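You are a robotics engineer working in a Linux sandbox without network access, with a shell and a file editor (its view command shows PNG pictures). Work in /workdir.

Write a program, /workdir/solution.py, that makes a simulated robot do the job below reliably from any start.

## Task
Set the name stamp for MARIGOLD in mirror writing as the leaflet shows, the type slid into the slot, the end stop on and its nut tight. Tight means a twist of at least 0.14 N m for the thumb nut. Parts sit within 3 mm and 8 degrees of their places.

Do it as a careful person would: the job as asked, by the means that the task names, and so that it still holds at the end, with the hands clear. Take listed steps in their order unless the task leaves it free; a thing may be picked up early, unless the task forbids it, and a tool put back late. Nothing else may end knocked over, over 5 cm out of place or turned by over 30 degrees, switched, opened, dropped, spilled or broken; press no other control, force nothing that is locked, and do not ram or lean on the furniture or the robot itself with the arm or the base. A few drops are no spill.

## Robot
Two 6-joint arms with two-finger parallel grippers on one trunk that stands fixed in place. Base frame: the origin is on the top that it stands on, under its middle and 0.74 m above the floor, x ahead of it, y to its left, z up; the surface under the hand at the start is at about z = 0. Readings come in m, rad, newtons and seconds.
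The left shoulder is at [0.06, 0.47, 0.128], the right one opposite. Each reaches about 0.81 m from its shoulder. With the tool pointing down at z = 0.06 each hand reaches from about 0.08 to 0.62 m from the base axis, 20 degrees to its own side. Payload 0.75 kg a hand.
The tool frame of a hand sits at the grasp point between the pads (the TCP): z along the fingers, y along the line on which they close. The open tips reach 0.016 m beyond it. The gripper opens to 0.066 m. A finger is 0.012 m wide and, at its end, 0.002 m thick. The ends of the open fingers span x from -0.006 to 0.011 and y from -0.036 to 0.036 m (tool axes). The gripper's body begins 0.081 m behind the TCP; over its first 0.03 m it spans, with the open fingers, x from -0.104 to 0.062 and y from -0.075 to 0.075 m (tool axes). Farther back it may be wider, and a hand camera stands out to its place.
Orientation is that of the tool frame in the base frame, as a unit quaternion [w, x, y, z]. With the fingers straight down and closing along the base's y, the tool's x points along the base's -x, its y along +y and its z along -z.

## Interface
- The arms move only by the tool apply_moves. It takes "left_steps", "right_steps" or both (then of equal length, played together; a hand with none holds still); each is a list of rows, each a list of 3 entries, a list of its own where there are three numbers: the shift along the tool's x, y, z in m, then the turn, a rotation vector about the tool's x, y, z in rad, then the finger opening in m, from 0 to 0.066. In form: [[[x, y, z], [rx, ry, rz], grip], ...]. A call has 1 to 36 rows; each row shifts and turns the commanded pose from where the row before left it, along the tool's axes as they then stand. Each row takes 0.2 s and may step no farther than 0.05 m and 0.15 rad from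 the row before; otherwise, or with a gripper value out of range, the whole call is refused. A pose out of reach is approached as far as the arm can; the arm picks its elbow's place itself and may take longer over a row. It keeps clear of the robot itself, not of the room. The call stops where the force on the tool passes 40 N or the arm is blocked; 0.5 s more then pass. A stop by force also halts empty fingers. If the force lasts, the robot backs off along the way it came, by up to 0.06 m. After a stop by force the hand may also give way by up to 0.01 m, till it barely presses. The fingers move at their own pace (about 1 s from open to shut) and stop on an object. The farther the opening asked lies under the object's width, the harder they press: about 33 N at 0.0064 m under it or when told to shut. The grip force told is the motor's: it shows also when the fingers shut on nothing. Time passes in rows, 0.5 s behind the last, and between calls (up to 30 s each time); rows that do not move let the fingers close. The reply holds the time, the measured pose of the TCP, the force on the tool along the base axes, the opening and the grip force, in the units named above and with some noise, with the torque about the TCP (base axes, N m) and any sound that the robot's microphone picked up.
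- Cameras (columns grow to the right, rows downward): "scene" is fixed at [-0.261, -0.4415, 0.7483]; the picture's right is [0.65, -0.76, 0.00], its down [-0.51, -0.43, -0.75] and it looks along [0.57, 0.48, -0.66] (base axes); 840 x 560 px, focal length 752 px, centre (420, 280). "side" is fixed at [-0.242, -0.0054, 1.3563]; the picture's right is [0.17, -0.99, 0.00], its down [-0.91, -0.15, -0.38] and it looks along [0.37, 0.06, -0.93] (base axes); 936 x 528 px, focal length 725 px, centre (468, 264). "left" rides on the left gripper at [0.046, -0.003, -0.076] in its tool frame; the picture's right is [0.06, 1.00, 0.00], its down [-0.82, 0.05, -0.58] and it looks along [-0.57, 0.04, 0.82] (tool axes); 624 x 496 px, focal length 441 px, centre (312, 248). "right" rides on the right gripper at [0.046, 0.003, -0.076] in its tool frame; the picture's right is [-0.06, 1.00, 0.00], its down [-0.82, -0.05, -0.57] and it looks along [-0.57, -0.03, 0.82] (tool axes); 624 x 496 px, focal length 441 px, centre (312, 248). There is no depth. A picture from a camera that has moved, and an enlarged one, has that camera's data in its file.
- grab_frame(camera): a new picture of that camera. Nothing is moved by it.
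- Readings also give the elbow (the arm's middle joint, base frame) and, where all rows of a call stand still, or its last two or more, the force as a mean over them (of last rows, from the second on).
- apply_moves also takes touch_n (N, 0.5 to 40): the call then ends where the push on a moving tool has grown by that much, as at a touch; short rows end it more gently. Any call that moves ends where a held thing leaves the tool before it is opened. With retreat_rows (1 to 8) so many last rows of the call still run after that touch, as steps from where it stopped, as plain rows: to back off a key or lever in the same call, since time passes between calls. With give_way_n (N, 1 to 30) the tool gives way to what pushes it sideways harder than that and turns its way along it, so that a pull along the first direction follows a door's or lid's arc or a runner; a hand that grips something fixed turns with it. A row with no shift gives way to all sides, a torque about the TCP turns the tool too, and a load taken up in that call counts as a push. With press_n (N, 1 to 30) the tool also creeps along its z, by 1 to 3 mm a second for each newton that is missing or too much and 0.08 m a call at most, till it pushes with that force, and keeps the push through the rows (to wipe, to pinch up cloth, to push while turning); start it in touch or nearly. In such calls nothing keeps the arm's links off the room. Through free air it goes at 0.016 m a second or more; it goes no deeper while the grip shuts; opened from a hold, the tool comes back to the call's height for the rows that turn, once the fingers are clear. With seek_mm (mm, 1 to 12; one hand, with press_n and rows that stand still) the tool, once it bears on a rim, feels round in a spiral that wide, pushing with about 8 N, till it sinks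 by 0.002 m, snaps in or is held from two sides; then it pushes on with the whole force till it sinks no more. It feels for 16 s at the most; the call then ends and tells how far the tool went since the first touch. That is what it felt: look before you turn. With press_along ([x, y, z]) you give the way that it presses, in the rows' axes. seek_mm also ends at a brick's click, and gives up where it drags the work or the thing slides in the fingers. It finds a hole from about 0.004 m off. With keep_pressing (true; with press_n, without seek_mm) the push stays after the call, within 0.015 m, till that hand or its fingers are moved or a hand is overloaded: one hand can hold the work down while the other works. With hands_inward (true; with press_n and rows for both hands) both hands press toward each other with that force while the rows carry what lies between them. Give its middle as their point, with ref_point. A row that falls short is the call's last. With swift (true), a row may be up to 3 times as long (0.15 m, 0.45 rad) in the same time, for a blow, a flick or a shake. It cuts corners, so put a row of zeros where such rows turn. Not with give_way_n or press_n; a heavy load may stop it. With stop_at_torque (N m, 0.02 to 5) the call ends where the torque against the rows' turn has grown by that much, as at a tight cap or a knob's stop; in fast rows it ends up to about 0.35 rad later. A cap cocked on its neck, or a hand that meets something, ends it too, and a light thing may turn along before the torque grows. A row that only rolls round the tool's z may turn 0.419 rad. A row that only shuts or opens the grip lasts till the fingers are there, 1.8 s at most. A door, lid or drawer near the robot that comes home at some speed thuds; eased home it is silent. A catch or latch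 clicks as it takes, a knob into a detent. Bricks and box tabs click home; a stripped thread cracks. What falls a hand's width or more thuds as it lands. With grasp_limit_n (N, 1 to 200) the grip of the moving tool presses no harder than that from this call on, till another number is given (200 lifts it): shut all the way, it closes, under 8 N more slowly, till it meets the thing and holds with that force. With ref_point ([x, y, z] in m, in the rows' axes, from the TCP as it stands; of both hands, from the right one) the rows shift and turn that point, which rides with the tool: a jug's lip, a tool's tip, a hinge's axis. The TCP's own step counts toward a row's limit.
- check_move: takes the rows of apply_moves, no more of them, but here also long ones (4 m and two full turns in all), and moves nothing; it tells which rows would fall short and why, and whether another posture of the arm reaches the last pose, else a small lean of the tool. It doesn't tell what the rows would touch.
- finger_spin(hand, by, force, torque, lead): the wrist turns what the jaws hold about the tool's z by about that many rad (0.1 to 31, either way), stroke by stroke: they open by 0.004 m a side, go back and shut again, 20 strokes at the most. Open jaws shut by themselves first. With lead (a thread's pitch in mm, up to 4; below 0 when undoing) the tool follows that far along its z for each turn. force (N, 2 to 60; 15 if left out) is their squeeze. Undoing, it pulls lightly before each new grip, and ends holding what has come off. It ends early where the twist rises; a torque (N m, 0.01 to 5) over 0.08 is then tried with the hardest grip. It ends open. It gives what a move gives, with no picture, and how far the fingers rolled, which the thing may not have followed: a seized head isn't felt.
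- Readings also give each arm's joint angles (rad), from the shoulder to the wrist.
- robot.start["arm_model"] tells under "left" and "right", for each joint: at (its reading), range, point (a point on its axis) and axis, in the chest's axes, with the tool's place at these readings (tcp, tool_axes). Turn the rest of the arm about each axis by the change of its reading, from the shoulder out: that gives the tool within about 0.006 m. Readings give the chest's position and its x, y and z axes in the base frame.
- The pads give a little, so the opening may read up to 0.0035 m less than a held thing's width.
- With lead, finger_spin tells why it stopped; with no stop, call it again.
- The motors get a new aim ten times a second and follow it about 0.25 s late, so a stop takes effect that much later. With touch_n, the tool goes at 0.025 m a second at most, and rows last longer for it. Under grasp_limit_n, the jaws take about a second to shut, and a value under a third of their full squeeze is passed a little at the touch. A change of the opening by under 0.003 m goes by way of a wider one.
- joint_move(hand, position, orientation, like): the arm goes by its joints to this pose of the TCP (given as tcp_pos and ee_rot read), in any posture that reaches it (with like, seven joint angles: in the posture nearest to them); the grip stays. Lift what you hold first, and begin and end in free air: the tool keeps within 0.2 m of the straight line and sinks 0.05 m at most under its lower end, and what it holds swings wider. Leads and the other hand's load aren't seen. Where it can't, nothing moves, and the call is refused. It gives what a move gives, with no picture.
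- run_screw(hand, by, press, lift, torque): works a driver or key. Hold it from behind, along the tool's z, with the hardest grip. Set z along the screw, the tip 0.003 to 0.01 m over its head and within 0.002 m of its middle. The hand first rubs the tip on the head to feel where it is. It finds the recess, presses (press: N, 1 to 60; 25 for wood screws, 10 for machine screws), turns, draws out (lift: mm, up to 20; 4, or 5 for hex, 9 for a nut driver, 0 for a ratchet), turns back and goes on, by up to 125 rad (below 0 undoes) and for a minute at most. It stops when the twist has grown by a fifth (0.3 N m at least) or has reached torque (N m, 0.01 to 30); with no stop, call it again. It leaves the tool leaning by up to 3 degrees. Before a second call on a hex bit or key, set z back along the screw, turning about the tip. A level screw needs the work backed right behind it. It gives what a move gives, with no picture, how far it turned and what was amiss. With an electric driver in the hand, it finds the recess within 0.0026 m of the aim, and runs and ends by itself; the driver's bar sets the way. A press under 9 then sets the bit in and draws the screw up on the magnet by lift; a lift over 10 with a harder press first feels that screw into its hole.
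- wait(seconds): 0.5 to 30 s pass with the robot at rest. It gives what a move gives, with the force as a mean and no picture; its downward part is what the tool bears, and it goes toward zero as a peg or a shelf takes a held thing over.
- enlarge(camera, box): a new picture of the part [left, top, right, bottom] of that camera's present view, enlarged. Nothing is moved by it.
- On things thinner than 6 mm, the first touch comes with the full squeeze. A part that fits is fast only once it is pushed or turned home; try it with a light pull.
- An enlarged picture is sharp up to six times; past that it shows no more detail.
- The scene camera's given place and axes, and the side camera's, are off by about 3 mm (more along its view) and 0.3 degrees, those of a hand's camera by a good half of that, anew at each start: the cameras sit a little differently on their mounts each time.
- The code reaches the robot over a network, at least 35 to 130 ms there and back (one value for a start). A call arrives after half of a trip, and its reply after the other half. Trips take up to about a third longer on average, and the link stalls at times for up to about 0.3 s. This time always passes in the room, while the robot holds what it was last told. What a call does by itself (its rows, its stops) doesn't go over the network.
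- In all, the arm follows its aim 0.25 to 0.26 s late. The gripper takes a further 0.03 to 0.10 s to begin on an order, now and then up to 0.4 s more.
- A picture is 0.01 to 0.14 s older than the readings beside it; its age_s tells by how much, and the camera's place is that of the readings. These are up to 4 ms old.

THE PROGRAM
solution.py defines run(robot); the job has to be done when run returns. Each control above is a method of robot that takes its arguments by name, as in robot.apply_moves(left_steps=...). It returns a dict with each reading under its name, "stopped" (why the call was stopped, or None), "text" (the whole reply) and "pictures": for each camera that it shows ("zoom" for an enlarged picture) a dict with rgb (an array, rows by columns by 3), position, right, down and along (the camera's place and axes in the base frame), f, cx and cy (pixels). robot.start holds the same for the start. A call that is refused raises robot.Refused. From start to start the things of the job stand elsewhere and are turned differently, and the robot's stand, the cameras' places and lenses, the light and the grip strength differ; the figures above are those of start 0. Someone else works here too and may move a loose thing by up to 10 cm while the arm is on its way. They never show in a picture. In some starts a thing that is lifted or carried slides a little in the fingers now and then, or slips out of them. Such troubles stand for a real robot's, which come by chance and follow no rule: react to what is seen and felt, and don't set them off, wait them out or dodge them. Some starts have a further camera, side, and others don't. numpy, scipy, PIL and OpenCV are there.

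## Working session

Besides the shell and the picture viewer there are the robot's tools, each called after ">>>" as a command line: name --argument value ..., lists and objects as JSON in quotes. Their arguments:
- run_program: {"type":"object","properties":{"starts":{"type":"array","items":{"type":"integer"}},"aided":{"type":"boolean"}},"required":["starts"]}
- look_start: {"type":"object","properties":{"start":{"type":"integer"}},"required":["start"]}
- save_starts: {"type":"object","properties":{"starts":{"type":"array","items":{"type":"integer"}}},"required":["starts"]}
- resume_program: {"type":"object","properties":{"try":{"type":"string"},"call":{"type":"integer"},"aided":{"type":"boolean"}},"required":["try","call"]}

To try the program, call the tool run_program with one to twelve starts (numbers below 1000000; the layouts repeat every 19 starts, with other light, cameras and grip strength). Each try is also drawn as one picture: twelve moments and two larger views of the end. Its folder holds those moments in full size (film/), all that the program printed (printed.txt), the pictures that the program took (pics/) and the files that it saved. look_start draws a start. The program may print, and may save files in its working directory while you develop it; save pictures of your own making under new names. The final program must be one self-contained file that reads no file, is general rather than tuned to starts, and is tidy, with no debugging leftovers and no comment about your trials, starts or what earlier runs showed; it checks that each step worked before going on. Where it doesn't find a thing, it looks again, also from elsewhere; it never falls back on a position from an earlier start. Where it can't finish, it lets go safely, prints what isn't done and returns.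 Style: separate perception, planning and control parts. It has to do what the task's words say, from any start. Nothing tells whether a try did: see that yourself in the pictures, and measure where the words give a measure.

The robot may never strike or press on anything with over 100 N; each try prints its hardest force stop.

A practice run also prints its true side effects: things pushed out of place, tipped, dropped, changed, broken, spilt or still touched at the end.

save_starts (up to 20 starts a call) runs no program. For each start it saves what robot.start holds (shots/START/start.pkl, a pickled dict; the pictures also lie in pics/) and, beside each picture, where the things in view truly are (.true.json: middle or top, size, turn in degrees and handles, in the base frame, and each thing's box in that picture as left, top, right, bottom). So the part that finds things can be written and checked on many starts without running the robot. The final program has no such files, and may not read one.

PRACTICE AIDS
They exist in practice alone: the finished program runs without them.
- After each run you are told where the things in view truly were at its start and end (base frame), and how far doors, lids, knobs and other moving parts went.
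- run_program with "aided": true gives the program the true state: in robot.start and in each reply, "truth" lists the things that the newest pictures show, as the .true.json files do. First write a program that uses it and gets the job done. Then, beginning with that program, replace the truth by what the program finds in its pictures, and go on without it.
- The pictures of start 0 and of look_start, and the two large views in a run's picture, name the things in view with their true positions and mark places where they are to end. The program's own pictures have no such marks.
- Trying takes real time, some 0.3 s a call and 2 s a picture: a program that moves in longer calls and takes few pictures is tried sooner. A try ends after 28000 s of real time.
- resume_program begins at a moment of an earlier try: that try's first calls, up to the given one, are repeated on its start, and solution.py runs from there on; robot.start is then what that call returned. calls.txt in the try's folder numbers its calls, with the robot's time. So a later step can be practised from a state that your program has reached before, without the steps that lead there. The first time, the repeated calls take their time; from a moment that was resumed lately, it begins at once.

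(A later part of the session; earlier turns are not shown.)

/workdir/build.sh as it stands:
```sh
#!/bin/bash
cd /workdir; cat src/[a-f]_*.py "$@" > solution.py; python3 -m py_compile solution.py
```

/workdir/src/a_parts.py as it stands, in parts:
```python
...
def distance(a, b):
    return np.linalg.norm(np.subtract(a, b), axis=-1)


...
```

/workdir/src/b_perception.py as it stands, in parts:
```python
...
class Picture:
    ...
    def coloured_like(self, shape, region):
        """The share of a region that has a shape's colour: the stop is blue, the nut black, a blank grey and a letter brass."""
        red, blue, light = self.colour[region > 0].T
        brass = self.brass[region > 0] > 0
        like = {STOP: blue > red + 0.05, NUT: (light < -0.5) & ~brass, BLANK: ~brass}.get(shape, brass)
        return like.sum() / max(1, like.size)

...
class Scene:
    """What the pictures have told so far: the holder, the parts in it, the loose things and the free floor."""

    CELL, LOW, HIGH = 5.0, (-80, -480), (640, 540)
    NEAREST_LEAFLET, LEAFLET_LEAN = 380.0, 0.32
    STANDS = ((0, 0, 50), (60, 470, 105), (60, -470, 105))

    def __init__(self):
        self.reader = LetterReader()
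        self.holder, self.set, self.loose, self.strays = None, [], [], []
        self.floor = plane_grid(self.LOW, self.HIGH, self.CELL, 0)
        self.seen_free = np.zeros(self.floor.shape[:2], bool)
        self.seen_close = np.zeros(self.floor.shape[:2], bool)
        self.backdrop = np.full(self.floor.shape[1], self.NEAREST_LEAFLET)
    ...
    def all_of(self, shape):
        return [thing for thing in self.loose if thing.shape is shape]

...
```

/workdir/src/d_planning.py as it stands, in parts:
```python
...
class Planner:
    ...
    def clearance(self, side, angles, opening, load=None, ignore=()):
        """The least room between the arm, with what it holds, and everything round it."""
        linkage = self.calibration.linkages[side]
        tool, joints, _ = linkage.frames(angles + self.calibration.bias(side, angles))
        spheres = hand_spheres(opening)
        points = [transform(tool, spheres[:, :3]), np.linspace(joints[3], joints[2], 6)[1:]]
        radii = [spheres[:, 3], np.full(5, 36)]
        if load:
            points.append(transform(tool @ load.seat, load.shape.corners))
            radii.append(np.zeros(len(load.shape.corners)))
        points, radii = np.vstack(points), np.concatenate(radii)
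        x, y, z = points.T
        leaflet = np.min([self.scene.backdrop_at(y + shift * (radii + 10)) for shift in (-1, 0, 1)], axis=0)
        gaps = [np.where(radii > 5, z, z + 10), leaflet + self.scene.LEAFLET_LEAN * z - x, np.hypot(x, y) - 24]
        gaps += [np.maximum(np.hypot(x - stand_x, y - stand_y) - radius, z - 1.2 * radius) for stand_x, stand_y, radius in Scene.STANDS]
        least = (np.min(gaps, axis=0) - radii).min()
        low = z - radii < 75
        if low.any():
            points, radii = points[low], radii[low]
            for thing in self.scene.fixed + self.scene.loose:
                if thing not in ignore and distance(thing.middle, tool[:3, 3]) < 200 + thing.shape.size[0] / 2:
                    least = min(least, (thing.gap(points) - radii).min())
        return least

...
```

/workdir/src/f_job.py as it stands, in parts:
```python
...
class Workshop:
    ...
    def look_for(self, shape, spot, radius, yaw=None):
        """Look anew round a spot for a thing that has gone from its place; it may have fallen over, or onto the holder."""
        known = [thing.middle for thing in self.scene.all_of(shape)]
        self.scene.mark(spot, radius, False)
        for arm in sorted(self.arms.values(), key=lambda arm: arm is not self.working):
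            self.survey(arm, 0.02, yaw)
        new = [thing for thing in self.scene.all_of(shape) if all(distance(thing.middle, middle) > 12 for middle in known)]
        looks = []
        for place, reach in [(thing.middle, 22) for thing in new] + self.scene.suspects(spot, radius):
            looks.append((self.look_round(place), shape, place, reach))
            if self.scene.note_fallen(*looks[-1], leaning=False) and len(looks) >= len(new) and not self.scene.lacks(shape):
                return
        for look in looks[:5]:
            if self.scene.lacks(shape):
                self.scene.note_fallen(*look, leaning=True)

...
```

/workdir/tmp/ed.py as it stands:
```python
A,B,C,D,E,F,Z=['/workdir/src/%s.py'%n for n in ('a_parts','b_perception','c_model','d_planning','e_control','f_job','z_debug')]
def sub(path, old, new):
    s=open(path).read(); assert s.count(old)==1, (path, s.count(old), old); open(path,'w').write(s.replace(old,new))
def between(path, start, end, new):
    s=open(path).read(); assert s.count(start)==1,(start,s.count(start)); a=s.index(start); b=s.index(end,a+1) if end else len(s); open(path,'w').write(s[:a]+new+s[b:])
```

```bash
cd /workdir && cat > tmp/e5.py <<'E'
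from ed import *
sub(B,"BLANK: ~brass}.get(shape, brass)","BLANK: (light > -0.8) & ~brass}.get(shape, brass)")
sub(D,"np.hypot(x, y) - 24]","np.hypot(x, y) - Scene.TRUNK]")
sub(B,"    STANDS = ((0, 0, 50), (60, 470, 105), (60, -470, 105))","    TRUNK, STANDS = 30.0, ((0, 0, 50), (60, 470, 105), (60, -470, 105))")
sub(F,"""        known = [thing.middle for thing in self.scene.all_of(shape)]
""","""        known = list(self.scene.loose)
""")
sub(F,"""        new = [thing for thing in self.scene.all_of(shape) if all(distance(thing.middle, middle) > 12 for middle in known)]
""","""        new = [thing for thing in self.scene.loose if all(distance(thing.middle, other.middle) > 12 for other in known)]
""")
E
cd tmp && python3 e5.py && cd .. && ./build.sh src/z_debug.py && echo ok
```

```text
ok
```

>>> run_program --starts '[100,101,102,103,104,105,106,107,108,109]'

```text
start 100: the program ran to its end; ended at 997 s after 545 calls; force stops 1, the hardest at 40 N; side effects: none; picture: runs/020_start100/film.png
truly, at the start (base frame, m): blank spacer middle [0.213, 0.167, 0.011], turned -74.0 degrees; letter d type middle [0.231, -0.105, 0.013], turned 171.0 degrees; letter l type middle [0.394, 0.187, 0.013], turned 156.0 degrees; letter o type middle [0.219, 0.122, 0.013], turned 138.0 degrees; letter g type middle [0.27, 0.389, 0.013], turned 34.0 degrees; letter i type middle [0.415, 0.113, 0.013], turned 141.0 degrees; letter r type middle [0.059, 0.25, 0.013], turned -135.0 degrees; letter a type middle [0.157, 0.096, 0.013], turned 143.0 degrees; letter m type middle [0.202, 0.054, 0.013], turned -171.0 degrees; blank spacer middle [0.346, -0.149, 0.011], turned -174.0 degrees; end stop middle [0.141, -0.192, 0.01], turned 0.0 degrees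; thumb nut middle [0.216, 0.334, 0.007], turned -42.0 degrees; knurled nut middle [0.43, -0.42, 0.005], turned -90.0 degrees; pattern card middle [0.554, -0.45, 0.076], turned -90.0 degrees; collar strap middle [0.345, -0.602, 0.022], turned -90.0 degrees; knurled nut middle [0.43, -0.35, 0.005], turned -90.0 degrees
truly, at the end (base frame, m): blank spacer middle [0.334, 0.224, 0.031], turned 90.0 degrees; letter d type middle [0.334, 0.21, 0.033], turned -90.0 degrees; letter l type middle [0.334, 0.194, 0.033], turned -90.0 degrees; letter o type middle [0.334, 0.178, 0.033], turned -90.0 degrees; letter g type middle [0.334, 0.16, 0.033], turned -90.0 degrees; letter i type middle [0.335, 0.145, 0.033], turned -90.0 degrees; letter r type middle [0.334, 0.132, 0.033], turned -90.0 degrees; letter a type middle [0.334, 0.115, 0.033], turned -90.0 degrees; letter m type middle [0.334, 0.095, 0.033], turned -90.0 degrees; blank spacer middle [0.335, 0.079, 0.031], turned 90.0 degrees; end stop middle [0.335, 0.038, 0.03], turned -90.0 degrees; thumb nut middle [0.335, 0.017, 0.032], turned 43.0 degrees; letter e type middle [0.39, 0.38, 0.013], turned -87.0 degrees; lead ring middle [0.225, -0.412, 0.016], turned -90.0 degrees; buckle middle [0.225, -0.348, 0.016], turned -90.0 degrees; cover tab middle [0.253, -0.49, 0.016], turned -90.0 degrees
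The stamp is set for MARIGOLD, the end stop is on and its nut is tight.

start 101: the program ran to its end; ended at 938 s after 526 calls; force stops 0; side effects: none; picture: runs/020_start101/film.png
truly, at the start (base frame, m): blank spacer middle [0.405, 0.356, 0.011], turned 45.0 degrees; letter d type middle [0.431, -0.145, 0.013], turned -113.0 degrees; letter l type middle [0.232, 0.201, 0.013], turned 153.0 degrees; letter o type middle [0.251, -0.118, 0.013], turned 88.0 degrees; letter g type middle [0.168, -0.067, 0.013], turned -35.0 degrees; letter i type middle [0.171, 0.051, 0.013], turned 33.0 degrees; letter r type middle [0.263, 0.285, 0.013], turned -74.0 degrees; letter a type middle [0.287, -0.256, 0.013], turned -55.0 degrees; letter m type middle [0.228, 0.039, 0.013], turned 12.0 degrees; blank spacer middle [0.432, -0.076, 0.011], turned 96.0 degrees; end stop middle [0.21, 0.118, 0.01], turned -108.0 degrees; thumb nut middle [0.274, 0.223, 0.007], turned -48.0 degrees; type holder middle [0.335, 0.02, 0.021], turned -90.0 degrees; letter n type middle [0.39, -0.24, 0.013], turned -94.0 degrees; pattern card middle [0.573, -0.151, 0.076], turned -96.0 degrees; letter e type middle [0.39, 0.28, 0.013], turned -87.0 degrees
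truly, at the end (base frame, m): blank spacer middle [0.335, 0.124, 0.031], turned -90.0 degrees; letter d type middle [0.335, 0.109, 0.033], turned -90.0 degrees; letter l type middle [0.335, 0.094, 0.033], turned -90.0 degrees; letter o type middle [0.335, 0.077, 0.033], turned 90.0 degrees; letter g type middle [0.335, 0.059, 0.033], turned -90.0 degrees; letter i type middle [0.335, 0.045, 0.033], turned 90.0 degrees; letter r type middle [0.335, 0.031, 0.033], turned -90.0 degrees; letter a type middle [0.335, 0.014, 0.033], turned -90.0 degrees; letter m type middle [0.335, -0.005, 0.033], turned -90.0 degrees; blank spacer middle [0.335, -0.022, 0.031], turned 90.0 degrees; end stop middle [0.334, -0.063, 0.03], turned -91.0 degrees; thumb nut middle [0.335, -0.083, 0.032], turned 153.0 degrees; buckle middle [0.225, -0.448, 0.016], turned -90.0 degrees; letter e type middle [0.39, 0.28, 0.013], turned -87.0 degrees; knurled nut middle [0.43, -0.45, 0.005], turned -90.0 degrees; letter n type middle [0.39, -0.24, 0.013], turned -94.0 degrees
The stamp is set for MARIGOLD, the end stop is on and its nut is tight.

start 102: the program ran to its end; ended at 992 s after 542 calls; force stops 0; side effects: none; picture: runs/020_start102/film.png
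truly, at the start (base frame, m): blank spacer middle [0.201, 0.205, 0.011], turned -160.0 degrees; letter d type middle [0.381, -0.024, 0.013], turned -140.0 degrees; letter l type middle [0.141, 0.087, 0.013], turned -77.0 degrees; letter o type middle [0.203, -0.075, 0.013], turned 150.0 degrees; letter g type middle [0.376, 0.055, 0.013], turned -154.0 degrees; letter i type middle [0.084, 0.113, 0.013], turned -69.0 degrees; letter r type middle [0.196, 0.039, 0.013], turned 16.0 degrees; letter a type middle [0.239, -0.251, 0.013], turned -58.0 degrees; letter m type middle [0.143, 0.022, 0.013], turned -104.0 degrees; blank spacer middle [0.381, -0.142, 0.011], turned 156.0 degrees; end stop middle [0.151, -0.187, 0.01], turned 16.0 degrees; thumb nut middle [0.369, -0.1, 0.007], turned -68.0 degrees; leaflet middle [0.498, 0.304, 0.133], turned -92.0 degrees; pattern card middle [0.484, -0.13, 0.076], turned -90.0 degrees; letter e type middle [0.34, 0.28, 0.013], turned -87.0 degrees; letter n type middle [0.34, -0.24, 0.013], turned -94.0 degrees
truly, at the end (base frame, m): blank spacer middle [0.285, 0.123, 0.031], turned 90.0 degrees; letter d type middle [0.285, 0.108, 0.033], turned -90.0 degrees; letter l type middle [0.285, 0.093, 0.033], turned -90.0 degrees; letter o type middle [0.285, 0.076, 0.033], turned 90.0 degrees; letter g type middle [0.285, 0.058, 0.033], turned -90.0 degrees; letter i type middle [0.285, 0.044, 0.033], turned -90.0 degrees; letter r type middle [0.285, 0.03, 0.033], turned -90.0 degrees; letter a type middle [0.285, 0.013, 0.033], turned -90.0 degrees; letter m type middle [0.285, -0.006, 0.033], turned -90.0 degrees; blank spacer middle [0.285, -0.023, 0.031], turned -90.0 degrees; end stop middle [0.285, -0.063, 0.029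], turned -91.0 degrees; thumb nut middle [0.285, -0.083, 0.032], turned 69.0 degrees; leaflet middle [0.498, 0.304, 0.133], turned -92.0 degrees; letter e type middle [0.34, 0.28, 0.013], turned -87.0 degrees; knurled nut middle [0.38, -0.45, 0.005], turned -90.0 degrees; letter n type middle [0.34, -0.24, 0.013], turned -94.0 degrees
The stamp is set for MARIGOLD, the end stop is on and its nut is tight.

start 103: the program ran to its end; ended at 1437 s after 900 calls; force stops 0; side effects: none; picture: runs/020_start103/film.png
truly, at the start (base frame, m): blank spacer middle [0.291, 0.194, 0.011], turned -150.0 degrees; letter d type middle [0.419, 0.032, 0.013], turned -144.0 degrees; letter l type middle [0.233, 0.095, 0.013], turned 77.0 degrees; letter o type middle [0.237, 0.044, 0.013], turned -166.0 degrees; letter g type middle [0.285, 0.328, 0.013], turned 88.0 degrees; letter i type middle [0.419, -0.087, 0.013], turned -17.0 degrees; letter r type middle [0.106, 0.045, 0.013], turned 147.0 degrees; letter a type middle [0.168, 0.044, 0.013], turned 178.0 degrees; letter m type middle [0.217, 0.326, 0.013], turned 101.0 degrees; blank spacer middle [0.238, -0.153, 0.011], turned 173.0 degrees; end stop middle [0.202, -0.026, 0.01], turned 82.0 degrees; thumb nut middle [0.247, 0.187, 0.007], turned -63.0 degrees; type holder middle [0.335, 0.02, 0.021], turned -90.0 degrees; letter e type middle [0.39, 0.28, 0.013], turned -87.0 degrees; letter n type middle [0.39, -0.24, 0.013], turned -94.0 degrees; pattern card middle [0.519, -0.149, 0.076], turned -91.0 degrees
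truly, at the end (base frame, m): blank spacer middle [0.335, 0.124, 0.031], turned -90.0 degrees; letter d type middle [0.335, 0.109, 0.033], turned -90.0 degrees; letter l type middle [0.335, 0.094, 0.033], turned -90.0 degrees; letter o type middle [0.335, 0.077, 0.033], turned -90.0 degrees; letter g type middle [0.335, 0.059, 0.033], turned -90.0 degrees; letter i type middle [0.335, 0.045, 0.033], turned 90.0 degrees; letter r type middle [0.335, 0.031, 0.033], turned -90.0 degrees; letter a type middle [0.335, 0.014, 0.033], turned -90.0 degrees; letter m type middle [0.335, -0.005, 0.033], turned -90.0 degrees; blank spacer middle [0.335, -0.022, 0.031], turned 90.0 degrees; end stop middle [0.335, -0.063, 0.029], turned -90.0 degrees; thumb nut middle [0.335, -0.083, 0.032], turned 137.0 degrees; buckle middle [0.225, -0.448, 0.016], turned -90.0 degrees; letter e type middle [0.39, 0.28, 0.013], turned -87.0 degrees; knurled nut middle [0.43, -0.45, 0.005], turned -90.0 degrees; letter n type middle [0.39, -0.24, 0.013], turned -94.0 degrees
The stamp is set for MARIGOLD, the end stop is on and its nut is tight.

start 104: the program ran to its end; ended at 880 s after 485 calls; force stops 0; side effects: none; picture: runs/020_start104/film.png
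truly, at the start (base frame, m): blank spacer middle [0.273, 0.021, 0.011], turned 95.0 degrees; letter d type middle [0.213, -0.026, 0.013], turned 82.0 degrees; letter l type middle [0.162, -0.055, 0.013], turned 179.0 degrees; letter o type middle [0.111, -0.03, 0.013], turned 8.0 degrees; letter g type middle [0.171, 0.274, 0.013], turned 111.0 degrees; letter i type middle [0.447, -0.317, 0.013], turned -154.0 degrees; letter r type middle [0.36, 0.381, 0.013], turned -47.0 degrees; letter a type middle [0.334, -0.214, 0.013], turned -161.0 degrees; letter m type middle [0.328, 0.238, 0.013], turned -65.0 degrees; blank spacer middle [0.228, 0.176, 0.011], turned -173.0 degrees; end stop middle [0.404, 0.216, 0.01], turned 57.0 degrees; thumb nut middle [0.44, -0.083, 0.007], turned 107.0 degrees; type holder middle [0.335, 0.02, 0.021], turned -90.0 degrees; letter e type middle [0.39, 0.28, 0.013], turned -87.0 degrees; leaflet middle [0.571, 0.287, 0.133], turned -90.0 degrees; letter n type middle [0.39, -0.24, 0.013], turned -94.0 degrees
truly, at the end (base frame, m): blank spacer middle [0.335, -0.022, 0.031], turned -90.0 degrees; letter d type middle [0.334, 0.11, 0.033], turned -90.0 degrees; letter l type middle [0.334, 0.094, 0.033], turned -90.0 degrees; letter o type middle [0.335, 0.077, 0.033], turned -90.0 degrees; letter g type middle [0.334, 0.059, 0.033], turned -90.0 degrees; letter i type middle [0.335, 0.045, 0.033], turned -90.0 degrees; letter r type middle [0.334, 0.032, 0.033], turned -90.0 degrees; letter a type middle [0.335, 0.015, 0.033], turned -90.0 degrees; letter m type middle [0.334, -0.005, 0.033], turned -90.0 degrees; blank spacer middle [0.334, 0.124, 0.031], turned -90.0 degrees; end stop middle [0.335, -0.063, 0.03],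 turned -90.0 degrees; thumb nut middle [0.335, -0.083, 0.032], turned -111.0 degrees; buckle middle [0.225, -0.448, 0.016], turned -90.0 degrees; letter e type middle [0.39, 0.28, 0.013], turned -87.0 degrees; knurled nut middle [0.43, -0.45, 0.005], turned -90.0 degrees; letter n type middle [0.39, -0.24, 0.013], turned -94.0 degrees
The stamp is set for MARIGOLD, the end stop is on and its nut is tight.

start 105: the program ran to its end; ended at 904 s after 538 calls; force stops 0; side effects: none; picture: runs/020_start105/film.png
truly, at the start (base frame, m): blank spacer middle [0.195, -0.031, 0.011], turned 48.0 degrees; letter d type middle [0.267, 0.147, 0.013], turned -37.0 degrees; letter l type middle [0.235, 0.298, 0.013], turned 157.0 degrees; letter o type middle [0.168, -0.221, 0.013], turned 127.0 degrees; letter g type middle [0.217, 0.16, 0.013], turned 72.0 degrees; letter i type middle [0.267, -0.125, 0.013], turned -72.0 degrees; letter r type middle [0.314, 0.241, 0.013], turned -166.0 degrees; letter a type middle [0.367, -0.187, 0.013], turned -102.0 degrees; letter m type middle [0.191, 0.285, 0.013], turned -107.0 degrees; blank spacer middle [0.158, -0.08, 0.011], turned 101.0 degrees; end stop middle [0.133, -0.331, 0.01], turned -121.0 degrees; thumb nut middle [0.41, -0.085, 0.007], turned 122.0 degrees; type holder middle [0.335, 0.02, 0.021], turned -90.0 degrees; letter e type middle [0.39, 0.28, 0.013], turned -87.0 degrees; letter n type middle [0.39, -0.24, 0.013], turned -94.0 degrees; pattern card middle [0.552, -0.148, 0.076], turned -86.0 degrees
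truly, at the end (base frame, m): blank spacer middle [0.335, -0.022, 0.031], turned 90.0 degrees; letter d type middle [0.334, 0.11, 0.033], turned -90.0 degrees; letter l type middle [0.334, 0.094, 0.033], turned -90.0 degrees; letter o type middle [0.334, 0.077, 0.033], turned -90.0 degrees; letter g type middle [0.334, 0.059, 0.033], turned -90.0 degrees; letter i type middle [0.335, 0.045, 0.033], turned 90.0 degrees; letter r type middle [0.334, 0.031, 0.033], turned -90.0 degrees; letter a type middle [0.335, 0.014, 0.033], turned -90.0 degrees; letter m type middle [0.334, -0.005, 0.033], turned -90.0 degrees; blank spacer middle [0.334, 0.124, 0.031], turned 90.0 degrees; end stop middle [0.334, -0.063, 0.03], turned -90.0 degrees; thumb nut middle [0.335, -0.083, 0.032], turned -53.0 degrees; buckle middle [0.225, -0.448, 0.016], turned -90.0 degrees; letter e type middle [0.39, 0.28, 0.013], turned -87.0 degrees; knurled nut middle [0.43, -0.45, 0.005], turned -90.0 degrees; leaflet middle [0.543, 0.358, 0.133], turned -82.0 degrees
The stamp is set for MARIGOLD, the end stop is on and its nut is tight.

start 106: the program ran to its end; ended at 1288 s after 706 calls; force stops 0; side effects: none; picture: runs/020_start106/film.png
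truly, at the start (base frame, m): blank spacer middle [0.157, 0.174, 0.011], turned 128.0 degrees; letter d type middle [0.154, 0.014, 0.013], turned 92.0 degrees; letter l type middle [0.081, 0.167, 0.013], turned 106.0 degrees; letter o type middle [0.091, -0.036, 0.013], turned -54.0 degrees; letter g type middle [0.154, 0.057, 0.013], turned 73.0 degrees; letter i type middle [0.352, -0.111, 0.013], turned -132.0 degrees; letter r type middle [0.227, 0.318, 0.013], turned -61.0 degrees; letter a type middle [0.21, -0.202, 0.013], turned 93.0 degrees; letter m type middle [0.208, 0.263, 0.013], turned -168.0 degrees; blank spacer middle [0.165, -0.078, 0.011], turned 113.0 degrees; end stop middle [0.369, 0.032, 0.01], turned -69.0 degrees; thumb nut middle [0.213, 0.092, 0.007], turned -160.0 degrees; type holder middle [0.285, 0.07, 0.021], turned -90.0 degrees; leaflet middle [0.497, 0.41, 0.133], turned -88.0 degrees; pattern card middle [0.497, -0.073, 0.076], turned -96.0 degrees; letter n type middle [0.34, -0.19, 0.013], turned -94.0 degrees
truly, at the end (base frame, m): blank spacer middle [0.285, 0.029, 0.031], turned 90.0 degrees; letter d type middle [0.285, 0.16, 0.033], turned -90.0 degrees; letter l type middle [0.285, 0.144, 0.033], turned -90.0 degrees; letter o type middle [0.285, 0.128, 0.033], turned 90.0 degrees; letter g type middle [0.284, 0.11, 0.033], turned -90.0 degrees; letter i type middle [0.284, 0.095, 0.033], turned -90.0 degrees; letter r type middle [0.284, 0.082, 0.033], turned -90.0 degrees; letter a type middle [0.285, 0.065, 0.033], turned -90.0 degrees; letter m type middle [0.284, 0.045, 0.033], turned -90.0 degrees; blank spacer middle [0.285, 0.174, 0.031], turned 90.0 degrees; end stop middle [0.284, -0.012, 0.03], turned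 -90.0 degrees; thumb nut middle [0.285, -0.033, 0.032], turned -79.0 degrees; letter e type middle [0.34, 0.33, 0.013], turned -87.0 degrees; leaflet middle [0.497, 0.41, 0.133], turned -88.0 degrees; knurled nut middle [0.38, -0.4, 0.005], turned -90.0 degrees; knurled nut middle [0.38, -0.47, 0.005], turned -90.0 degrees
The stamp is set for MARIGOLD, the end stop is on and its nut is tight.

start 107: the program ran to its end; ended at 1165 s after 586 calls; force stops 0; side effects: none; picture: runs/020_start107/film.png
truly, at the start (base frame, m): blank spacer middle [0.294, 0.233, 0.011], turned 86.0 degrees; letter d type middle [0.253, -0.067, 0.013], turned 127.0 degrees; letter l type middle [0.14, 0.199, 0.013], turned -35.0 degrees; letter o type middle [0.252, 0.084, 0.013], turned 58.0 degrees; letter g type middle [0.216, 0.181, 0.013], turned -130.0 degrees; letter i type middle [0.274, -0.119, 0.013], turned 84.0 degrees; letter r type middle [0.416, -0.07, 0.013], turned -164.0 degrees; letter a type middle [0.303, -0.184, 0.013], turned -18.0 degrees; letter m type middle [0.238, 0.013, 0.013], turned -125.0 degrees; blank spacer middle [0.119, -0.14, 0.011], turned -116.0 degrees; end stop middle [0.353, 0.144, 0.01], turned 169.0 degrees; thumb nut middle [0.228, -0.143, 0.007], turned -19.0 degrees; type holder middle [0.335, -0.03, 0.021], turned -90.0 degrees; letter e type middle [0.39, 0.23, 0.013], turned -87.0 degrees; pattern card middle [0.516, -0.173, 0.076], turned -91.0 degrees; letter n type middle [0.39, -0.29, 0.013], turned -94.0 degrees
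truly, at the end (base frame, m): blank spacer middle [0.335, -0.071, 0.031], turned -90.0 degrees; letter d type middle [0.336, 0.06, 0.033], turned -90.0 degrees; letter l type middle [0.336, 0.044, 0.033], turned -90.0 degrees; letter o type middle [0.336, 0.028, 0.033], turned 90.0 degrees; letter g type middle [0.335, 0.009, 0.033], turned -90.0 degrees; letter i type middle [0.335, -0.005, 0.033], turned -90.0 degrees; letter r type middle [0.335, -0.018, 0.033], turned -90.0 degrees; letter a type middle [0.335, -0.035, 0.033], turned -90.0 degrees; letter m type middle [0.335, -0.055, 0.033], turned -90.0 degrees; blank spacer middle [0.336, 0.074, 0.031], turned 90.0 degrees; end stop middle [0.335, -0.114, 0.029], turned -91.0 degrees; thumb nut middle [0.335, -0.133, 0.032], turned 178.0 degrees; letter n type middle [0.39, -0.29, 0.013], turned -94.0 degrees; buckle middle [0.225, -0.498, 0.016], turned -90.0 degrees; letter e type middle [0.39, 0.23, 0.013], turned -87.0 degrees; knurled nut middle [0.43, -0.5, 0.005], turned -90.0 degrees
The stamp is set for MARIGOLD, the end stop is on and its nut is tight.

start 108: the program ran to its end; ended at 1712 s after 1077 calls; force stops 2, the hardest at 44 N; side effects: none; picture: runs/020_start108/film.png
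truly, at the start (base frame, m): blank spacer middle [0.207, 0.119, 0.011], turned -106.0 degrees; letter d type middle [0.128, 0.003, 0.013], turned 133.0 degrees; letter l type middle [0.349, 0.436, 0.013], turned -72.0 degrees; letter o type middle [0.236, -0.153, 0.013], turned -130.0 degrees; letter g type middle [0.347, 0.338, 0.013], turned 44.0 degrees; letter i type middle [0.312, -0.084, 0.013], turned 129.0 degrees; letter r type middle [0.017, 0.222, 0.013], turned 113.0 degrees; letter a type middle [0.096, -0.047, 0.013], turned -22.0 degrees; letter m type middle [0.424, 0.193, 0.013], turned -88.0 degrees; blank spacer middle [0.34, -0.187, 0.011], turned -152.0 degrees; end stop middle [0.224, 0.355, 0.01], turned 21.0 degrees; thumb nut middle [0.162, 0.121, 0.007], turned 83.0 degrees; type holder middle [0.335, 0.12, 0.021], turned -90.0 degrees; letter n type middle [0.39, -0.14, 0.013], turned -94.0 degrees; letter e type middle [0.39, 0.38, 0.013], turned -87.0 degrees; pattern card middle [0.56, -0.043, 0.076], turned -73.0 degrees
truly, at the end (base frame, m): blank spacer middle [0.335, 0.224, 0.031], turned 90.0 degrees; letter d type middle [0.335, 0.209, 0.033], turned -90.0 degrees; letter l type middle [0.335, 0.194, 0.033], turned -90.0 degrees; letter o type middle [0.335, 0.177, 0.033], turned 90.0 degrees; letter g type middle [0.334, 0.159, 0.033], turned -90.0 degrees; letter i type middle [0.334, 0.145, 0.033], turned -90.0 degrees; letter r type middle [0.335, 0.131, 0.033], turned -90.0 degrees; letter a type middle [0.335, 0.114, 0.033], turned -90.0 degrees; letter m type middle [0.335, 0.095, 0.033], turned -90.0 degrees; blank spacer middle [0.334, 0.078, 0.031], turned 90.0 degrees; end stop middle [0.335, 0.037, 0.029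], turned -89.0 degrees; thumb nut middle [0.335, 0.017, 0.032], turned -173.0 degrees; letter e type middle [0.39, 0.38, 0.013], turned -87.0 degrees; buckle middle [0.225, -0.348, 0.016], turned -90.0 degrees; parts rest middle [0.225, -0.43, 0.007], turned -90.0 degrees; knurled nut middle [0.43, -0.35, 0.005], turned -90.0 degrees
The stamp is set for MARIGOLD, the end stop is on and its nut is tight.

start 109: the program ran to its end; ended at 952 s after 552 calls; force stops 1, the hardest at 40 N; side effects: none; picture: runs/020_start109/film.png
truly, at the start (base frame, m): blank spacer middle [0.266, -0.002, 0.011], turned 22.0 degrees; letter d type middle [0.203, -0.075, 0.013], turned -57.0 degrees; letter l type middle [0.314, 0.362, 0.013], turned 92.0 degrees; letter o type middle [0.223, 0.217, 0.013], turned -26.0 degrees; letter g type middle [0.417, 0.068, 0.013], turned 87.0 degrees; letter i type middle [0.139, -0.124, 0.013], turned 93.0 degrees; letter r type middle [0.081, 0.325, 0.013], turned -59.0 degrees; letter a type middle [0.207, 0.044, 0.013], turned -34.0 degrees; letter m type middle [0.198, -0.02, 0.013], turned -36.0 degrees; blank spacer middle [0.327, -0.14, 0.011], turned -94.0 degrees; end stop middle [0.308, -0.216, 0.01], turned -174.0 degrees; thumb nut middle [0.36, -0.063, 0.007], turned -129.0 degrees; letter e type middle [0.39, 0.38, 0.013], turned -87.0 degrees; leaflet middle [0.522, 0.442, 0.133], turned -89.0 degrees; type holder middle [0.335, 0.12, 0.021], turned -90.0 degrees; letter n type middle [0.39, -0.14, 0.013], turned -94.0 degrees
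truly, at the end (base frame, m): blank spacer middle [0.335, 0.224, 0.031], turned -90.0 degrees; letter d type middle [0.335, 0.21, 0.033], turned -90.0 degrees; letter l type middle [0.335, 0.194, 0.033], turned -90.0 degrees; letter o type middle [0.335, 0.177, 0.033], turned 90.0 degrees; letter g type middle [0.335, 0.159, 0.033], turned -90.0 degrees; letter i type middle [0.335, 0.145, 0.033], turned -90.0 degrees; letter r type middle [0.335, 0.132, 0.033], turned -90.0 degrees; letter a type middle [0.335, 0.115, 0.033], turned -90.0 degrees; letter m type middle [0.335, 0.095, 0.033], turned -90.0 degrees; blank spacer middle [0.335, 0.078, 0.031], turned 90.0 degrees; end stop middle [0.335, 0.038, 0.029], turned -90.0 degrees; thumb nut middle [0.335, 0.017, 0.032], turned -12.0 degrees; letter e type middle [0.39, 0.38, 0.013], turned -87.0 degrees; buckle middle [0.225, -0.348, 0.016], turned -90.0 degrees; lead ring middle [0.225, -0.412, 0.016], turned -90.0 degrees; parts rest middle [0.225, -0.43, 0.007], turned -90.0 degrees
The stamp is set for MARIGOLD, the end stop is on and its nut is tight.
```

```bash
cd /workdir; for s in 100 101 102 103 104 105 106 107 108 109; do echo "== $s"; grep -E "MISHAP|FAILED|STOPPED|RECOVER|LOOK FOR|TEXT|FALLEN|put down|MOVED" runs/020_start$s/log.txt | cut -c1-190 | head -40; grep "roll 0.04" runs/020_start$s/log.txt | awk '{printf "%s ", $5} END {print ""}'; done
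```

```text
== 100
[122] STOPPED apply_moves stopped in row 8 (left hand): the force on the tool passed its limit at 40 N (the readings are from after the stop); the commanded pose is now the measured one
[123] MISHAP in send stopped in row 8 (left hand): the force on the tool passed its limit at 40 N (the readings are from after the stop); the commanded pose is now the measured one
[206]       load p077 0.85 0.64 [-0.1  0.   5.3] [ 0.1 -0.4  0. ] MOVED
[293] STOPPED apply_moves stopped in row 15 (left hand): the held thing left the tool; the commanded pose is now the measured one
[294] MISHAP in send stopped in row 15 (left hand): the held thing left the tool; the commanded pose is now the measured one
[294]   RECOVER
[297]   LOOK FOR letter A [264.9  53.   50.8] 130
[319]   take letter A at [258.2  58.    8.9] 70 left tilt -65 x [ 0.4 -0. ]  open 29 cost 8.2 goal [132.5  -0. ] FALLEN [ 1.  0. -0.] -> [0.2 0.  1. ]
[328]   put down [132.5  -0.    1.8] 0
[336]   LOOK FOR letter A [130.    0.   13.6] 130
[428] STOPPED apply_moves stopped in row 15 (right hand): the force on the tool changed by as much as was asked; the commanded pose now lies on the row's line, as far along as the tool got
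[429] MISHAP in send stopped in row 15 (right hand): the force on the tool changed by as much as was asked; the commanded pose now lies on the row's line, as far along as the tool got
[528] STOPPED apply_moves stopped in row 14 (left hand): the torque grew by the amount asked; the commanded pose is now the measured one
[529] MISHAP in send stopped in row 14 (left hand): the torque grew by the amount asked; the commanded pose is now the measured one
0.10 0.11 0.08 0.04 0.08 0.15 0.18 0.23 0.27 
== 101
[65]   LOOK FOR blank [337.8  19.2  15.8] 700
[196]   take FAILED
[196]   LOOK FOR letter O [ 251.9 -117.9   12. ] 130
[286] STOPPED apply_moves stopped in row 9 (right hand): the force on the tool changed by as much as was asked; the commanded pose now lies on the row's line, as far along as the tool got
[287] MISHAP in send stopped in row 9 (right hand): the force on the tool changed by as much as was asked; the commanded pose now lies on the row's line, as far along as the tool got
[442]   put down [190.   0.   0.] -91
[506] STOPPED apply_moves stopped in row 16 (right hand): the torque grew by the amount asked; the commanded pose is now the measured one
[507] MISHAP in send stopped in row 16 (right hand): the torque grew by the amount asked; the commanded pose is now the measured one
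0.23 0.23 0.20 0.18 0.15 0.15 0.10 0.12 0.18 0.23 0.24 0.27 
== 102
[119] STOPPED apply_moves stopped in row 16 (right hand): the force on the tool changed by as much as was asked; the commanded pose now lies on the row's line, as far along as the tool got
[120] MISHAP in send stopped in row 16 (right hand): the force on the tool changed by as much as was asked; the commanded pose now lies on the row's line, as far along as the tool got
[150] STOPPED apply_moves stopped in row 8 (right hand): the held thing left the tool; the commanded pose is now the measured one
[151] MISHAP in send stopped in row 8 (right hand): the held thing left the tool; the commanded pose is now the measured one
[151]   RECOVER
[154]   LOOK FOR letter L [139.5  83.6  53.6] 130
[199] STOPPED apply_moves stopped in row 16 (right hand): the force on the tool changed by as much as was asked; the commanded pose now lies on the row's line, as far along as the tool got
[200] MISHAP in send stopped in row 16 (right hand): the force on the tool changed by as much as was asked; the commanded pose now lies on the row's line, as far along as the tool got
[213] STOPPED apply_moves stopped in row 6 (right hand): the force on the tool changed by as much as was asked; the commanded pose now lies on the row's line, as far along as the tool got
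[214] MISHAP in send stopped in row 6 (right hand): the force on the tool changed by as much as was asked; the commanded pose now lies on the row's line, as far along as the tool got
[414] STOPPED apply_moves stopped in row 7 (right hand): the force on the tool changed by as much as was asked; the commanded pose now lies on the row's line, as far along as the tool got
[415] MISHAP in send stopped in row 7 (right hand): the force on the tool changed by as much as was asked; the commanded pose now lies on the row's line, as far along as the tool got
[457]       load p160 0.74 0.81 [ 1.7 -0.5  2.5] [0.2 5.7 1. ] MOVED
[525] STOPPED apply_moves stopped in row 15 (right hand): the torque grew by the amount asked; the commanded pose is now the measured one
[526] MISHAP in send stopped in row 15 (right hand): the torque grew by the amount asked; the commanded pose is now the measured one
0.26 0.21 0.18 0.20 0.19 0.07 0.11 0.24 0.27 
== 103
[264]       load p096 0.84 0.60 [-0.2 -0.1  3. ] [ 0.1 -0.1 -0.2] MOVED
[291]       load p105 0.82 0.62 [-0.3 -0.   2.3] [ 0.  -0.3  0.4] MOVED
[339] STOPPED apply_moves stopped in row 10 (left hand): the force on the tool changed by as much as was asked; the commanded pose now lies on the row's line, as far along as the tool got
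[340] MISHAP in send stopped in row 10 (left hand): the force on the tool changed by as much as was asked; the commanded pose now lies on the row's line, as far along as the tool got
[404]       load p139 0.80 0.80 [ 1.5  0.  -1.2] [ 0.6  5.5 -0.5] MOVED
[427]       load p144 0.78 0.74 [-1.5 -0.3  3.1] [ 0.3  6.1 -0.6] MOVED
[427] MISHAP in lower_into the end stop has swung in the hand
[427]   RECOVER
[429]   put down [190.   0.   0.] -60
[436]   LOOK FOR end stop [190.    0.    8.8] 130
[483]       load p165 0.70 0.79 [-0.1 -0.1 -4.5] [-0.5 -3.8  0.7] MOVED
[552]       load p180 0.76 0.78 [ 0.7 -0.1 -1.6] [ 0.4  4.  -0.1] MOVED
[553] MISHAP in lower_into the end stop doesn't go down into the holder
[553]   RECOVER
[555]   put down [190.   0.   0.] -90
[562]   LOOK FOR end stop [190.    0.    8.8] 130
[606]       load p199 0.74 0.82 [ 0.4  0.1 -3.2] [-0.3 -2.6  0.2] MOVED
[618]       load p203 0.66 0.82 [ 0.6  0.1 -2.3] [-1.2 -0.8  0.2] MOVED
[620]       load p204 0.86 0.82 [-1.9 -0.2  2.4] [ 0.3 -1.9 -0.4] MOVED
[641]       load p208 0.65 0.80 [ 0.4 -0.1 -3. ] [-0.3 -0.   0.4] MOVED
[643]       load p209 0.81 0.80 [0.5 0.3 3.6] [ 0.2  5.7 -0.4] MOVED
[662]       load p213 0.74 0.78 [ 1.   0.  -3.1] [ 1.7 -2.1  0.5] MOVED
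[663] MISHAP in lower_into the end stop doesn't go down into the holder
[663]   RECOVER
[665]       load p214 0.81 0.80 [-1.9 -0.1  2.2] [-1.2 -1.1 -0.7] MOVED
[665]   put down [190.   0.   0.] -90
[672]   LOOK FOR end stop [190.    0.    8.8] 130
[724]       load p232 0.71 0.80 [ 0.9  0.3 -4.9] [-0.9 -3.1 -0.6] MOVED
[726]       load p233 0.87 0.82 [-2.  -0.2  2.7] [ 0.5 -1.8  0.3] MOVED
[739]       load p237 0.68 0.78 [ 0.5 -0.1 -1.9] [ 1.  -0.6  0.1] MOVED
[765]   put down [190.   0.   0.] -90
[789]       load p252 0.96 0.63 [-1.6 -0.2  2.6] [ 0.4 -0.1 -0. ] MOVED
[803] STOPPED apply_moves stopped in row 16 (right hand): the held thing left the tool; the commanded pose is now the measured one
[804] MISHAP in send stopped in row 16 (right hand): the held thing left the tool; the commanded pose is now the measured one
[804]   RECOVER
[841] STOPPED apply_moves stopped in row 21 (right hand): the torque grew by the amount asked; the commanded pose is now the measured one
[842] MISHAP in send stopped in row 21 (right hand): the torque grew by the amount asked; the commanded pose is now the measured one
[865] STOPPED apply_moves stopped in row 5 (right hand): the held thing left the tool; the commanded pose is now the measured one
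[866] MISHAP in send stopped in row 5 (right hand): the held thing left the tool; the commanded pose is now the measured one
[875] MISHAP in regrip_nut the fingers miss the nut
0.11 0.13 0.12 0.19 0.19 0.18 0.17 0.25 0.17 0.19 0.09 0.12 0.08 0.08 0.15 0.16 0.01 0.05 0.08 0.13 0.20 0.29 
== 104
[345]   put down [190.   0.   0.] -91
[465] STOPPED apply_moves stopped in row 15 (right hand): the torque grew by the amount asked; the commanded pose is now the measured one
[466] MISHAP in send stopped in row 15 (right hand): the torque grew by the amount asked; the commanded pose is now the measured one
0.12 0.17 0.07 -0.03 0.05 0.01 0.06 0.19 0.12 0.25 0.28 
== 105
[117] STOPPED apply_moves stopped in row 15 (left hand): the force on the tool changed by as much as was asked; the commanded pose now lies on the row's line, as far along as the tool got
[118] MISHAP in send stopped in row 15 (left hand): the force on the tool changed by as much as was asked; the commanded pose now lies on the row's line, as far along as the tool got
[175]       load p068 0.86 0.65 [-0.1  0.1  4.3] [-0.2  0.3  0.3] MOVED
[266] STOPPED apply_moves stopped in row 10 (right hand): the force on the tool changed by as much as was asked; the commanded pose now lies on the row's line, as far along as the tool got
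[267] MISHAP in send stopped in row 10 (right hand): the force on the tool changed by as much as was asked; the commanded pose now lies on the row's line, as far along as the tool got
[371]       load p130 0.98 0.26 [-3.3  0.   1.5] [-0.1 -7.7  0.1] MOVED
[406]   put down [190.   0.   0.] -90
[461]       load p158 0.79 0.59 [ 1.1 -0.  -0.1] [ 0.4 -2.8  0. ] MOVED
[517] STOPPED apply_moves stopped in row 14 (right hand): the torque grew by the amount asked; the commanded pose is now the measured one
[518] MISHAP in send stopped in row 14 (right hand): the torque grew by the amount asked; the commanded pose is now the measured one
0.03 0.08 0.14 0.13 0.18 0.21 0.15 0.23 0.22 0.28 
== 106
[80] STOPPED apply_moves stopped in row 8 (left hand): the held thing left the tool; the commanded pose is now the measured one
[81] MISHAP in send stopped in row 8 (left hand): the held thing left the tool; the commanded pose is now the measured one
[81]   RECOVER
[84]   LOOK FOR blank [160.1 173.9  52.6] 130
[107]   take blank at [157.8 165.5   6.1] 130 left tilt -60 x [-0.5  0. ]  open 42 cost 4.4 goal [ 208.9 -118.1] FALLEN [-1.  0. -0.] -> [-0.2  0.   1. ]
[116]   put down [ 208.9 -118.1    1.2] -60
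[123]   LOOK FOR blank [ 210.  -120.    11.5] 130
[150] STOPPED apply_moves stopped in row 8 (left hand): the held thing left the tool; the commanded pose is now the measured one
[151] MISHAP in send stopped in row 8 (left hand): the held thing left the tool; the commanded pose is now the measured one
[151]   RECOVER
[154]   LOOK FOR blank [168.2 -73.4  46.8] 130
[216]       load p084 0.93 0.61 [-0.1 -0.   3.8] [ 0.1 -0.   0.1] MOVED
[307] STOPPED apply_moves stopped in row 18 (left hand): the held thing left the tool; the commanded pose is now the measured one
[308] MISHAP in send stopped in row 18 (left hand): the held thing left the tool; the commanded pose is now the measured one
[308]   RECOVER
[311]   LOOK FOR letter G [218.9  22.6  52.6] 130
[328]   take letter G at [192.4  48.4   8.8] -26 left tilt -50 x [-0.6  0. ]  open 42 cost 3.8 goal [190.   0.] FALLEN [-1. -0. -0.] -> [0. 0. 1.]
[337]   put down [190.   0.   0.] -90
[344]   LOOK FOR letter G [190.    0.   12.1] 130
[420] STOPPED apply_moves stopped in row 6 (right hand): the force on the tool changed by as much as was asked; the commanded pose now lies on the row's line, as far along as the tool got
[421] MISHAP in send stopped in row 6 (right hand): the force on the tool changed by as much as was asked; the commanded pose now lies on the row's line, as far along as the tool got
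[546]       load p192 0.98 0.26 [-4.1  0.   4.1] [ 0.1 -5.6 -0.1] MOVED
[615]       load p211 0.87 0.61 [-0.7 -0.   0.4] [-0.  -2.1 -0. ] MOVED
[691] STOPPED apply_moves stopped in row 14 (left hand): the torque grew by the amount asked; the commanded pose is now the measured one
[692] MISHAP in send stopped in row 14 (left hand): the torque grew by the amount asked; the commanded pose is now the measured one
0.09 0.06 0.08 0.17 0.18 0.24 0.26 
== 107
[130]   put down [170.   0.   0.] -90
[203] MISHAP in send the hand is empty
[203]   RECOVER
[204] STOPPED apply_moves stopped in row 1 (right hand): the held thing left the tool; the commanded pose is now the measured one
[205] MISHAP in send stopped in row 1 (right hand): the held thing left the tool; the commanded pose is now the measured one
[205]   RECOVER
[208]   LOOK FOR letter G [217.  181.1  50.8] 130
[260]       load p096 0.91 0.51 [-2.8  0.7  7.6] [-1.7 -3.5 -0.4] MOVED
[284]   put down [190.  20.   0.] 90
[286]       load p105 0.85 0.57 [0.4 0.1 3.4] [-0.3 -0.  -0.2] MOVED
[302]       load p110 0.95 0.43 [ 2.  -0.5 -3.3] [ 0.2  0.1 -0.1] MOVED
[314] STOPPED apply_moves stopped in row 15 (right hand): the force on the tool changed by as much as was asked; the commanded pose now lies on the row's line, as far along as the tool got
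[315] MISHAP in send stopped in row 15 (right hand): the force on the tool changed by as much as was asked; the commanded pose now lies on the row's line, as far along as the tool got
[370]   put down [190.  20.   0.] -90
[417]       load p147 0.90 0.64 [-0.1  0.   2.6] [-0.1 -0.2  0.1] MOVED
[445]   put down [190.   0.   0.] 90
[576] STOPPED apply_moves stopped in row 16 (right hand): the torque grew by the amount asked; the commanded pose is now the measured one
[577] MISHAP in send stopped in row 16 (right hand): the torque grew by the amount asked; the commanded pose is now the measured one
0.25 0.29 
== 108
[174] STOPPED apply_moves stopped in row 15 (right hand): the force on the tool changed by as much as was asked; the commanded pose now lies on the row's line, as far along as the tool got
[175] MISHAP in send stopped in row 15 (right hand): the force on the tool changed by as much as was asked; the commanded pose now lies on the row's line, as far along as the tool got
[374] STOPPED apply_moves stopped in row 15 (right hand): the force on the tool changed by as much as was asked; the commanded pose now lies on the row's line, as far along as the tool got
[375] MISHAP in send stopped in row 15 (right hand): the force on the tool changed by as much as was asked; the commanded pose now lies on the row's line, as far along as the tool got
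[418]       load p139 0.83 0.79 [ 0.1  0.1 -6.4] [ -0.1 -10.5   0.7] MOVED
[418] MISHAP in lower_into the end stop has swung in the hand
[418]   RECOVER
[420]   put down [190.   0.   0.] -90
[427]   LOOK FOR end stop [190.    0.    8.8] 130
[456]   take FAILED
[456]   LOOK FOR end stop [185.3  -7.3   9. ] 130
[492]       load p169 0.85 0.87 [-1.8  0.1 -5.9] [ -0.4 -12.2   0.4] MOVED
[492] MISHAP in lower_into the end stop has swung in the hand
[492]   RECOVER
[494]   put down [190.   0.   0.] -90
[501]   LOOK FOR end stop [190.    0.    8.8] 130
[551]       load p188 0.80 0.83 [-1.6  0.2 -3.6] [ 0.6 -8.3 -0.1] MOVED
[574]       load p193 0.89 0.81 [-0.5  0.3 -3.8] [ 0.5 -6.5 -0.5] MOVED
[574] MISHAP in lower_into the end stop has swung in the hand
[574]   RECOVER
[576]   put down [190.   0.   0.] -90
[583]   LOOK FOR end stop [190.    0.    8.8] 130
[634]       load p212 0.82 0.81 [-1.3 -0.3 -2.5] [ 0.4 -6.   0.4] MOVED
[657]       load p217 0.85 0.85 [-0.5  0.1 -4.2] [-0.8 -7.4 -0.5] MOVED
[657] MISHAP in lower_into the end stop has swung in the hand
[657]   RECOVER
[659]   put down [190.   0.   0.] -90
[666]   LOOK FOR end stop [190.    0.    8.8] 130
[713]       load p235 0.84 0.84 [-1.9 -0.  -3.3] [ 0.7 -8.1 -0.5] MOVED
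[764] MISHAP in regrip_nut the nut is not seen on the stud
[764]   RECOVER
[765]   LOOK FOR thumb nut [334.2  17.7  38.3] 130
[781]   take thumb nut at [328.5   9.6  24. ] 20 left tilt 0 x [ 1. -0.]  open 31 cost 2.9 goal [190.   0.] FALLEN [0. 0. 1.] -> [0. 0. 1.]
[797]   put down [190.   0.   0.] -90
[805]   LOOK FOR thumb nut [190.    0.    6.3] 130
[884] STOPPED apply_moves stopped in row 2 (left hand): the force on the tool passed its limit at 40 N (the readings are from after the stop); the commanded pose is now the measured one
[885] MISHAP in send stopped in row 2 (left hand): the force on the tool passed its limit at 40 N (the readings are from after the stop); the commanded pose is now the measured one
[885]   RECOVER
[886]   LOOK FOR thumb nut [190.    0.    6.3] 130
[935]       load p319 0.81 0.61 [1.1 0.1 1.8] [-0.2 -0.1  0. ] MOVED
0.18 0.18 0.15 0.13 0.13 0.05 0.13 0.16 0.17 0.24 0.30 
== 109
[78]       load p035 0.92 0.29 [-0.4 -0.1 -0. ] [ 0.1 -2.  -0.1] MOVED
[187]   take FAILED
[187]   LOOK FOR letter G [413.2  68.8  12. ] 130
[215]   put down [130.   0.   0.] -90
[247] STOPPED apply_moves stopped in row 14 (left hand): the force on the tool changed by as much as was asked; the commanded pose now lies on the row's line, as far along as the tool got
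[248] MISHAP in send stopped in row 14 (left hand): the force on the tool changed by as much as was asked; the commanded pose now lies on the row's line, as far along as the tool got
[349] STOPPED apply_moves stopped in row 15 (left hand): the force on the tool passed its limit at 40 N (the readings are from after the stop); the commanded pose is now the measured one
[350] MISHAP in send stopped in row 15 (left hand): the force on the tool passed its limit at 40 N (the readings are from after the stop); the commanded pose is now the measured one
[460]       load p162 0.98 0.59 [-1.   0.1  2.2] [-0.1  0.1 -0. ] MOVED
[506] STOPPED apply_moves stopped in row 17 (right hand): the torque grew by the amount asked; the commanded pose is now the measured one
[507] STOPPED joint_move stopped (right hand): the held thing left the tool; the commanded pose is now the measured one
[507] TEXT joint_move stopped (right hand): the held thing left the tool; the commanded pose is now the measured one
[507] MISHAP in send stopped in row 17 (right hand): the torque grew by the amount asked; the commanded pose is now the measured one
[536] STOPPED apply_moves stopped in row 8 (right hand): the torque grew by the amount asked; the commanded pose is now the measured one
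[537] MISHAP in send stopped in row 8 (right hand): the torque grew by the amount asked; the commanded pose is now the measured one
0.08 0.04 0.05 0.03 0.07 -0.00 0.07 0.02 0.04 0.03 0.06 0.01 -0.01 0.04 0.04 0.08 0.13 0.12 0.09 0.05 0.12 0.14 0.23 0.27 
```

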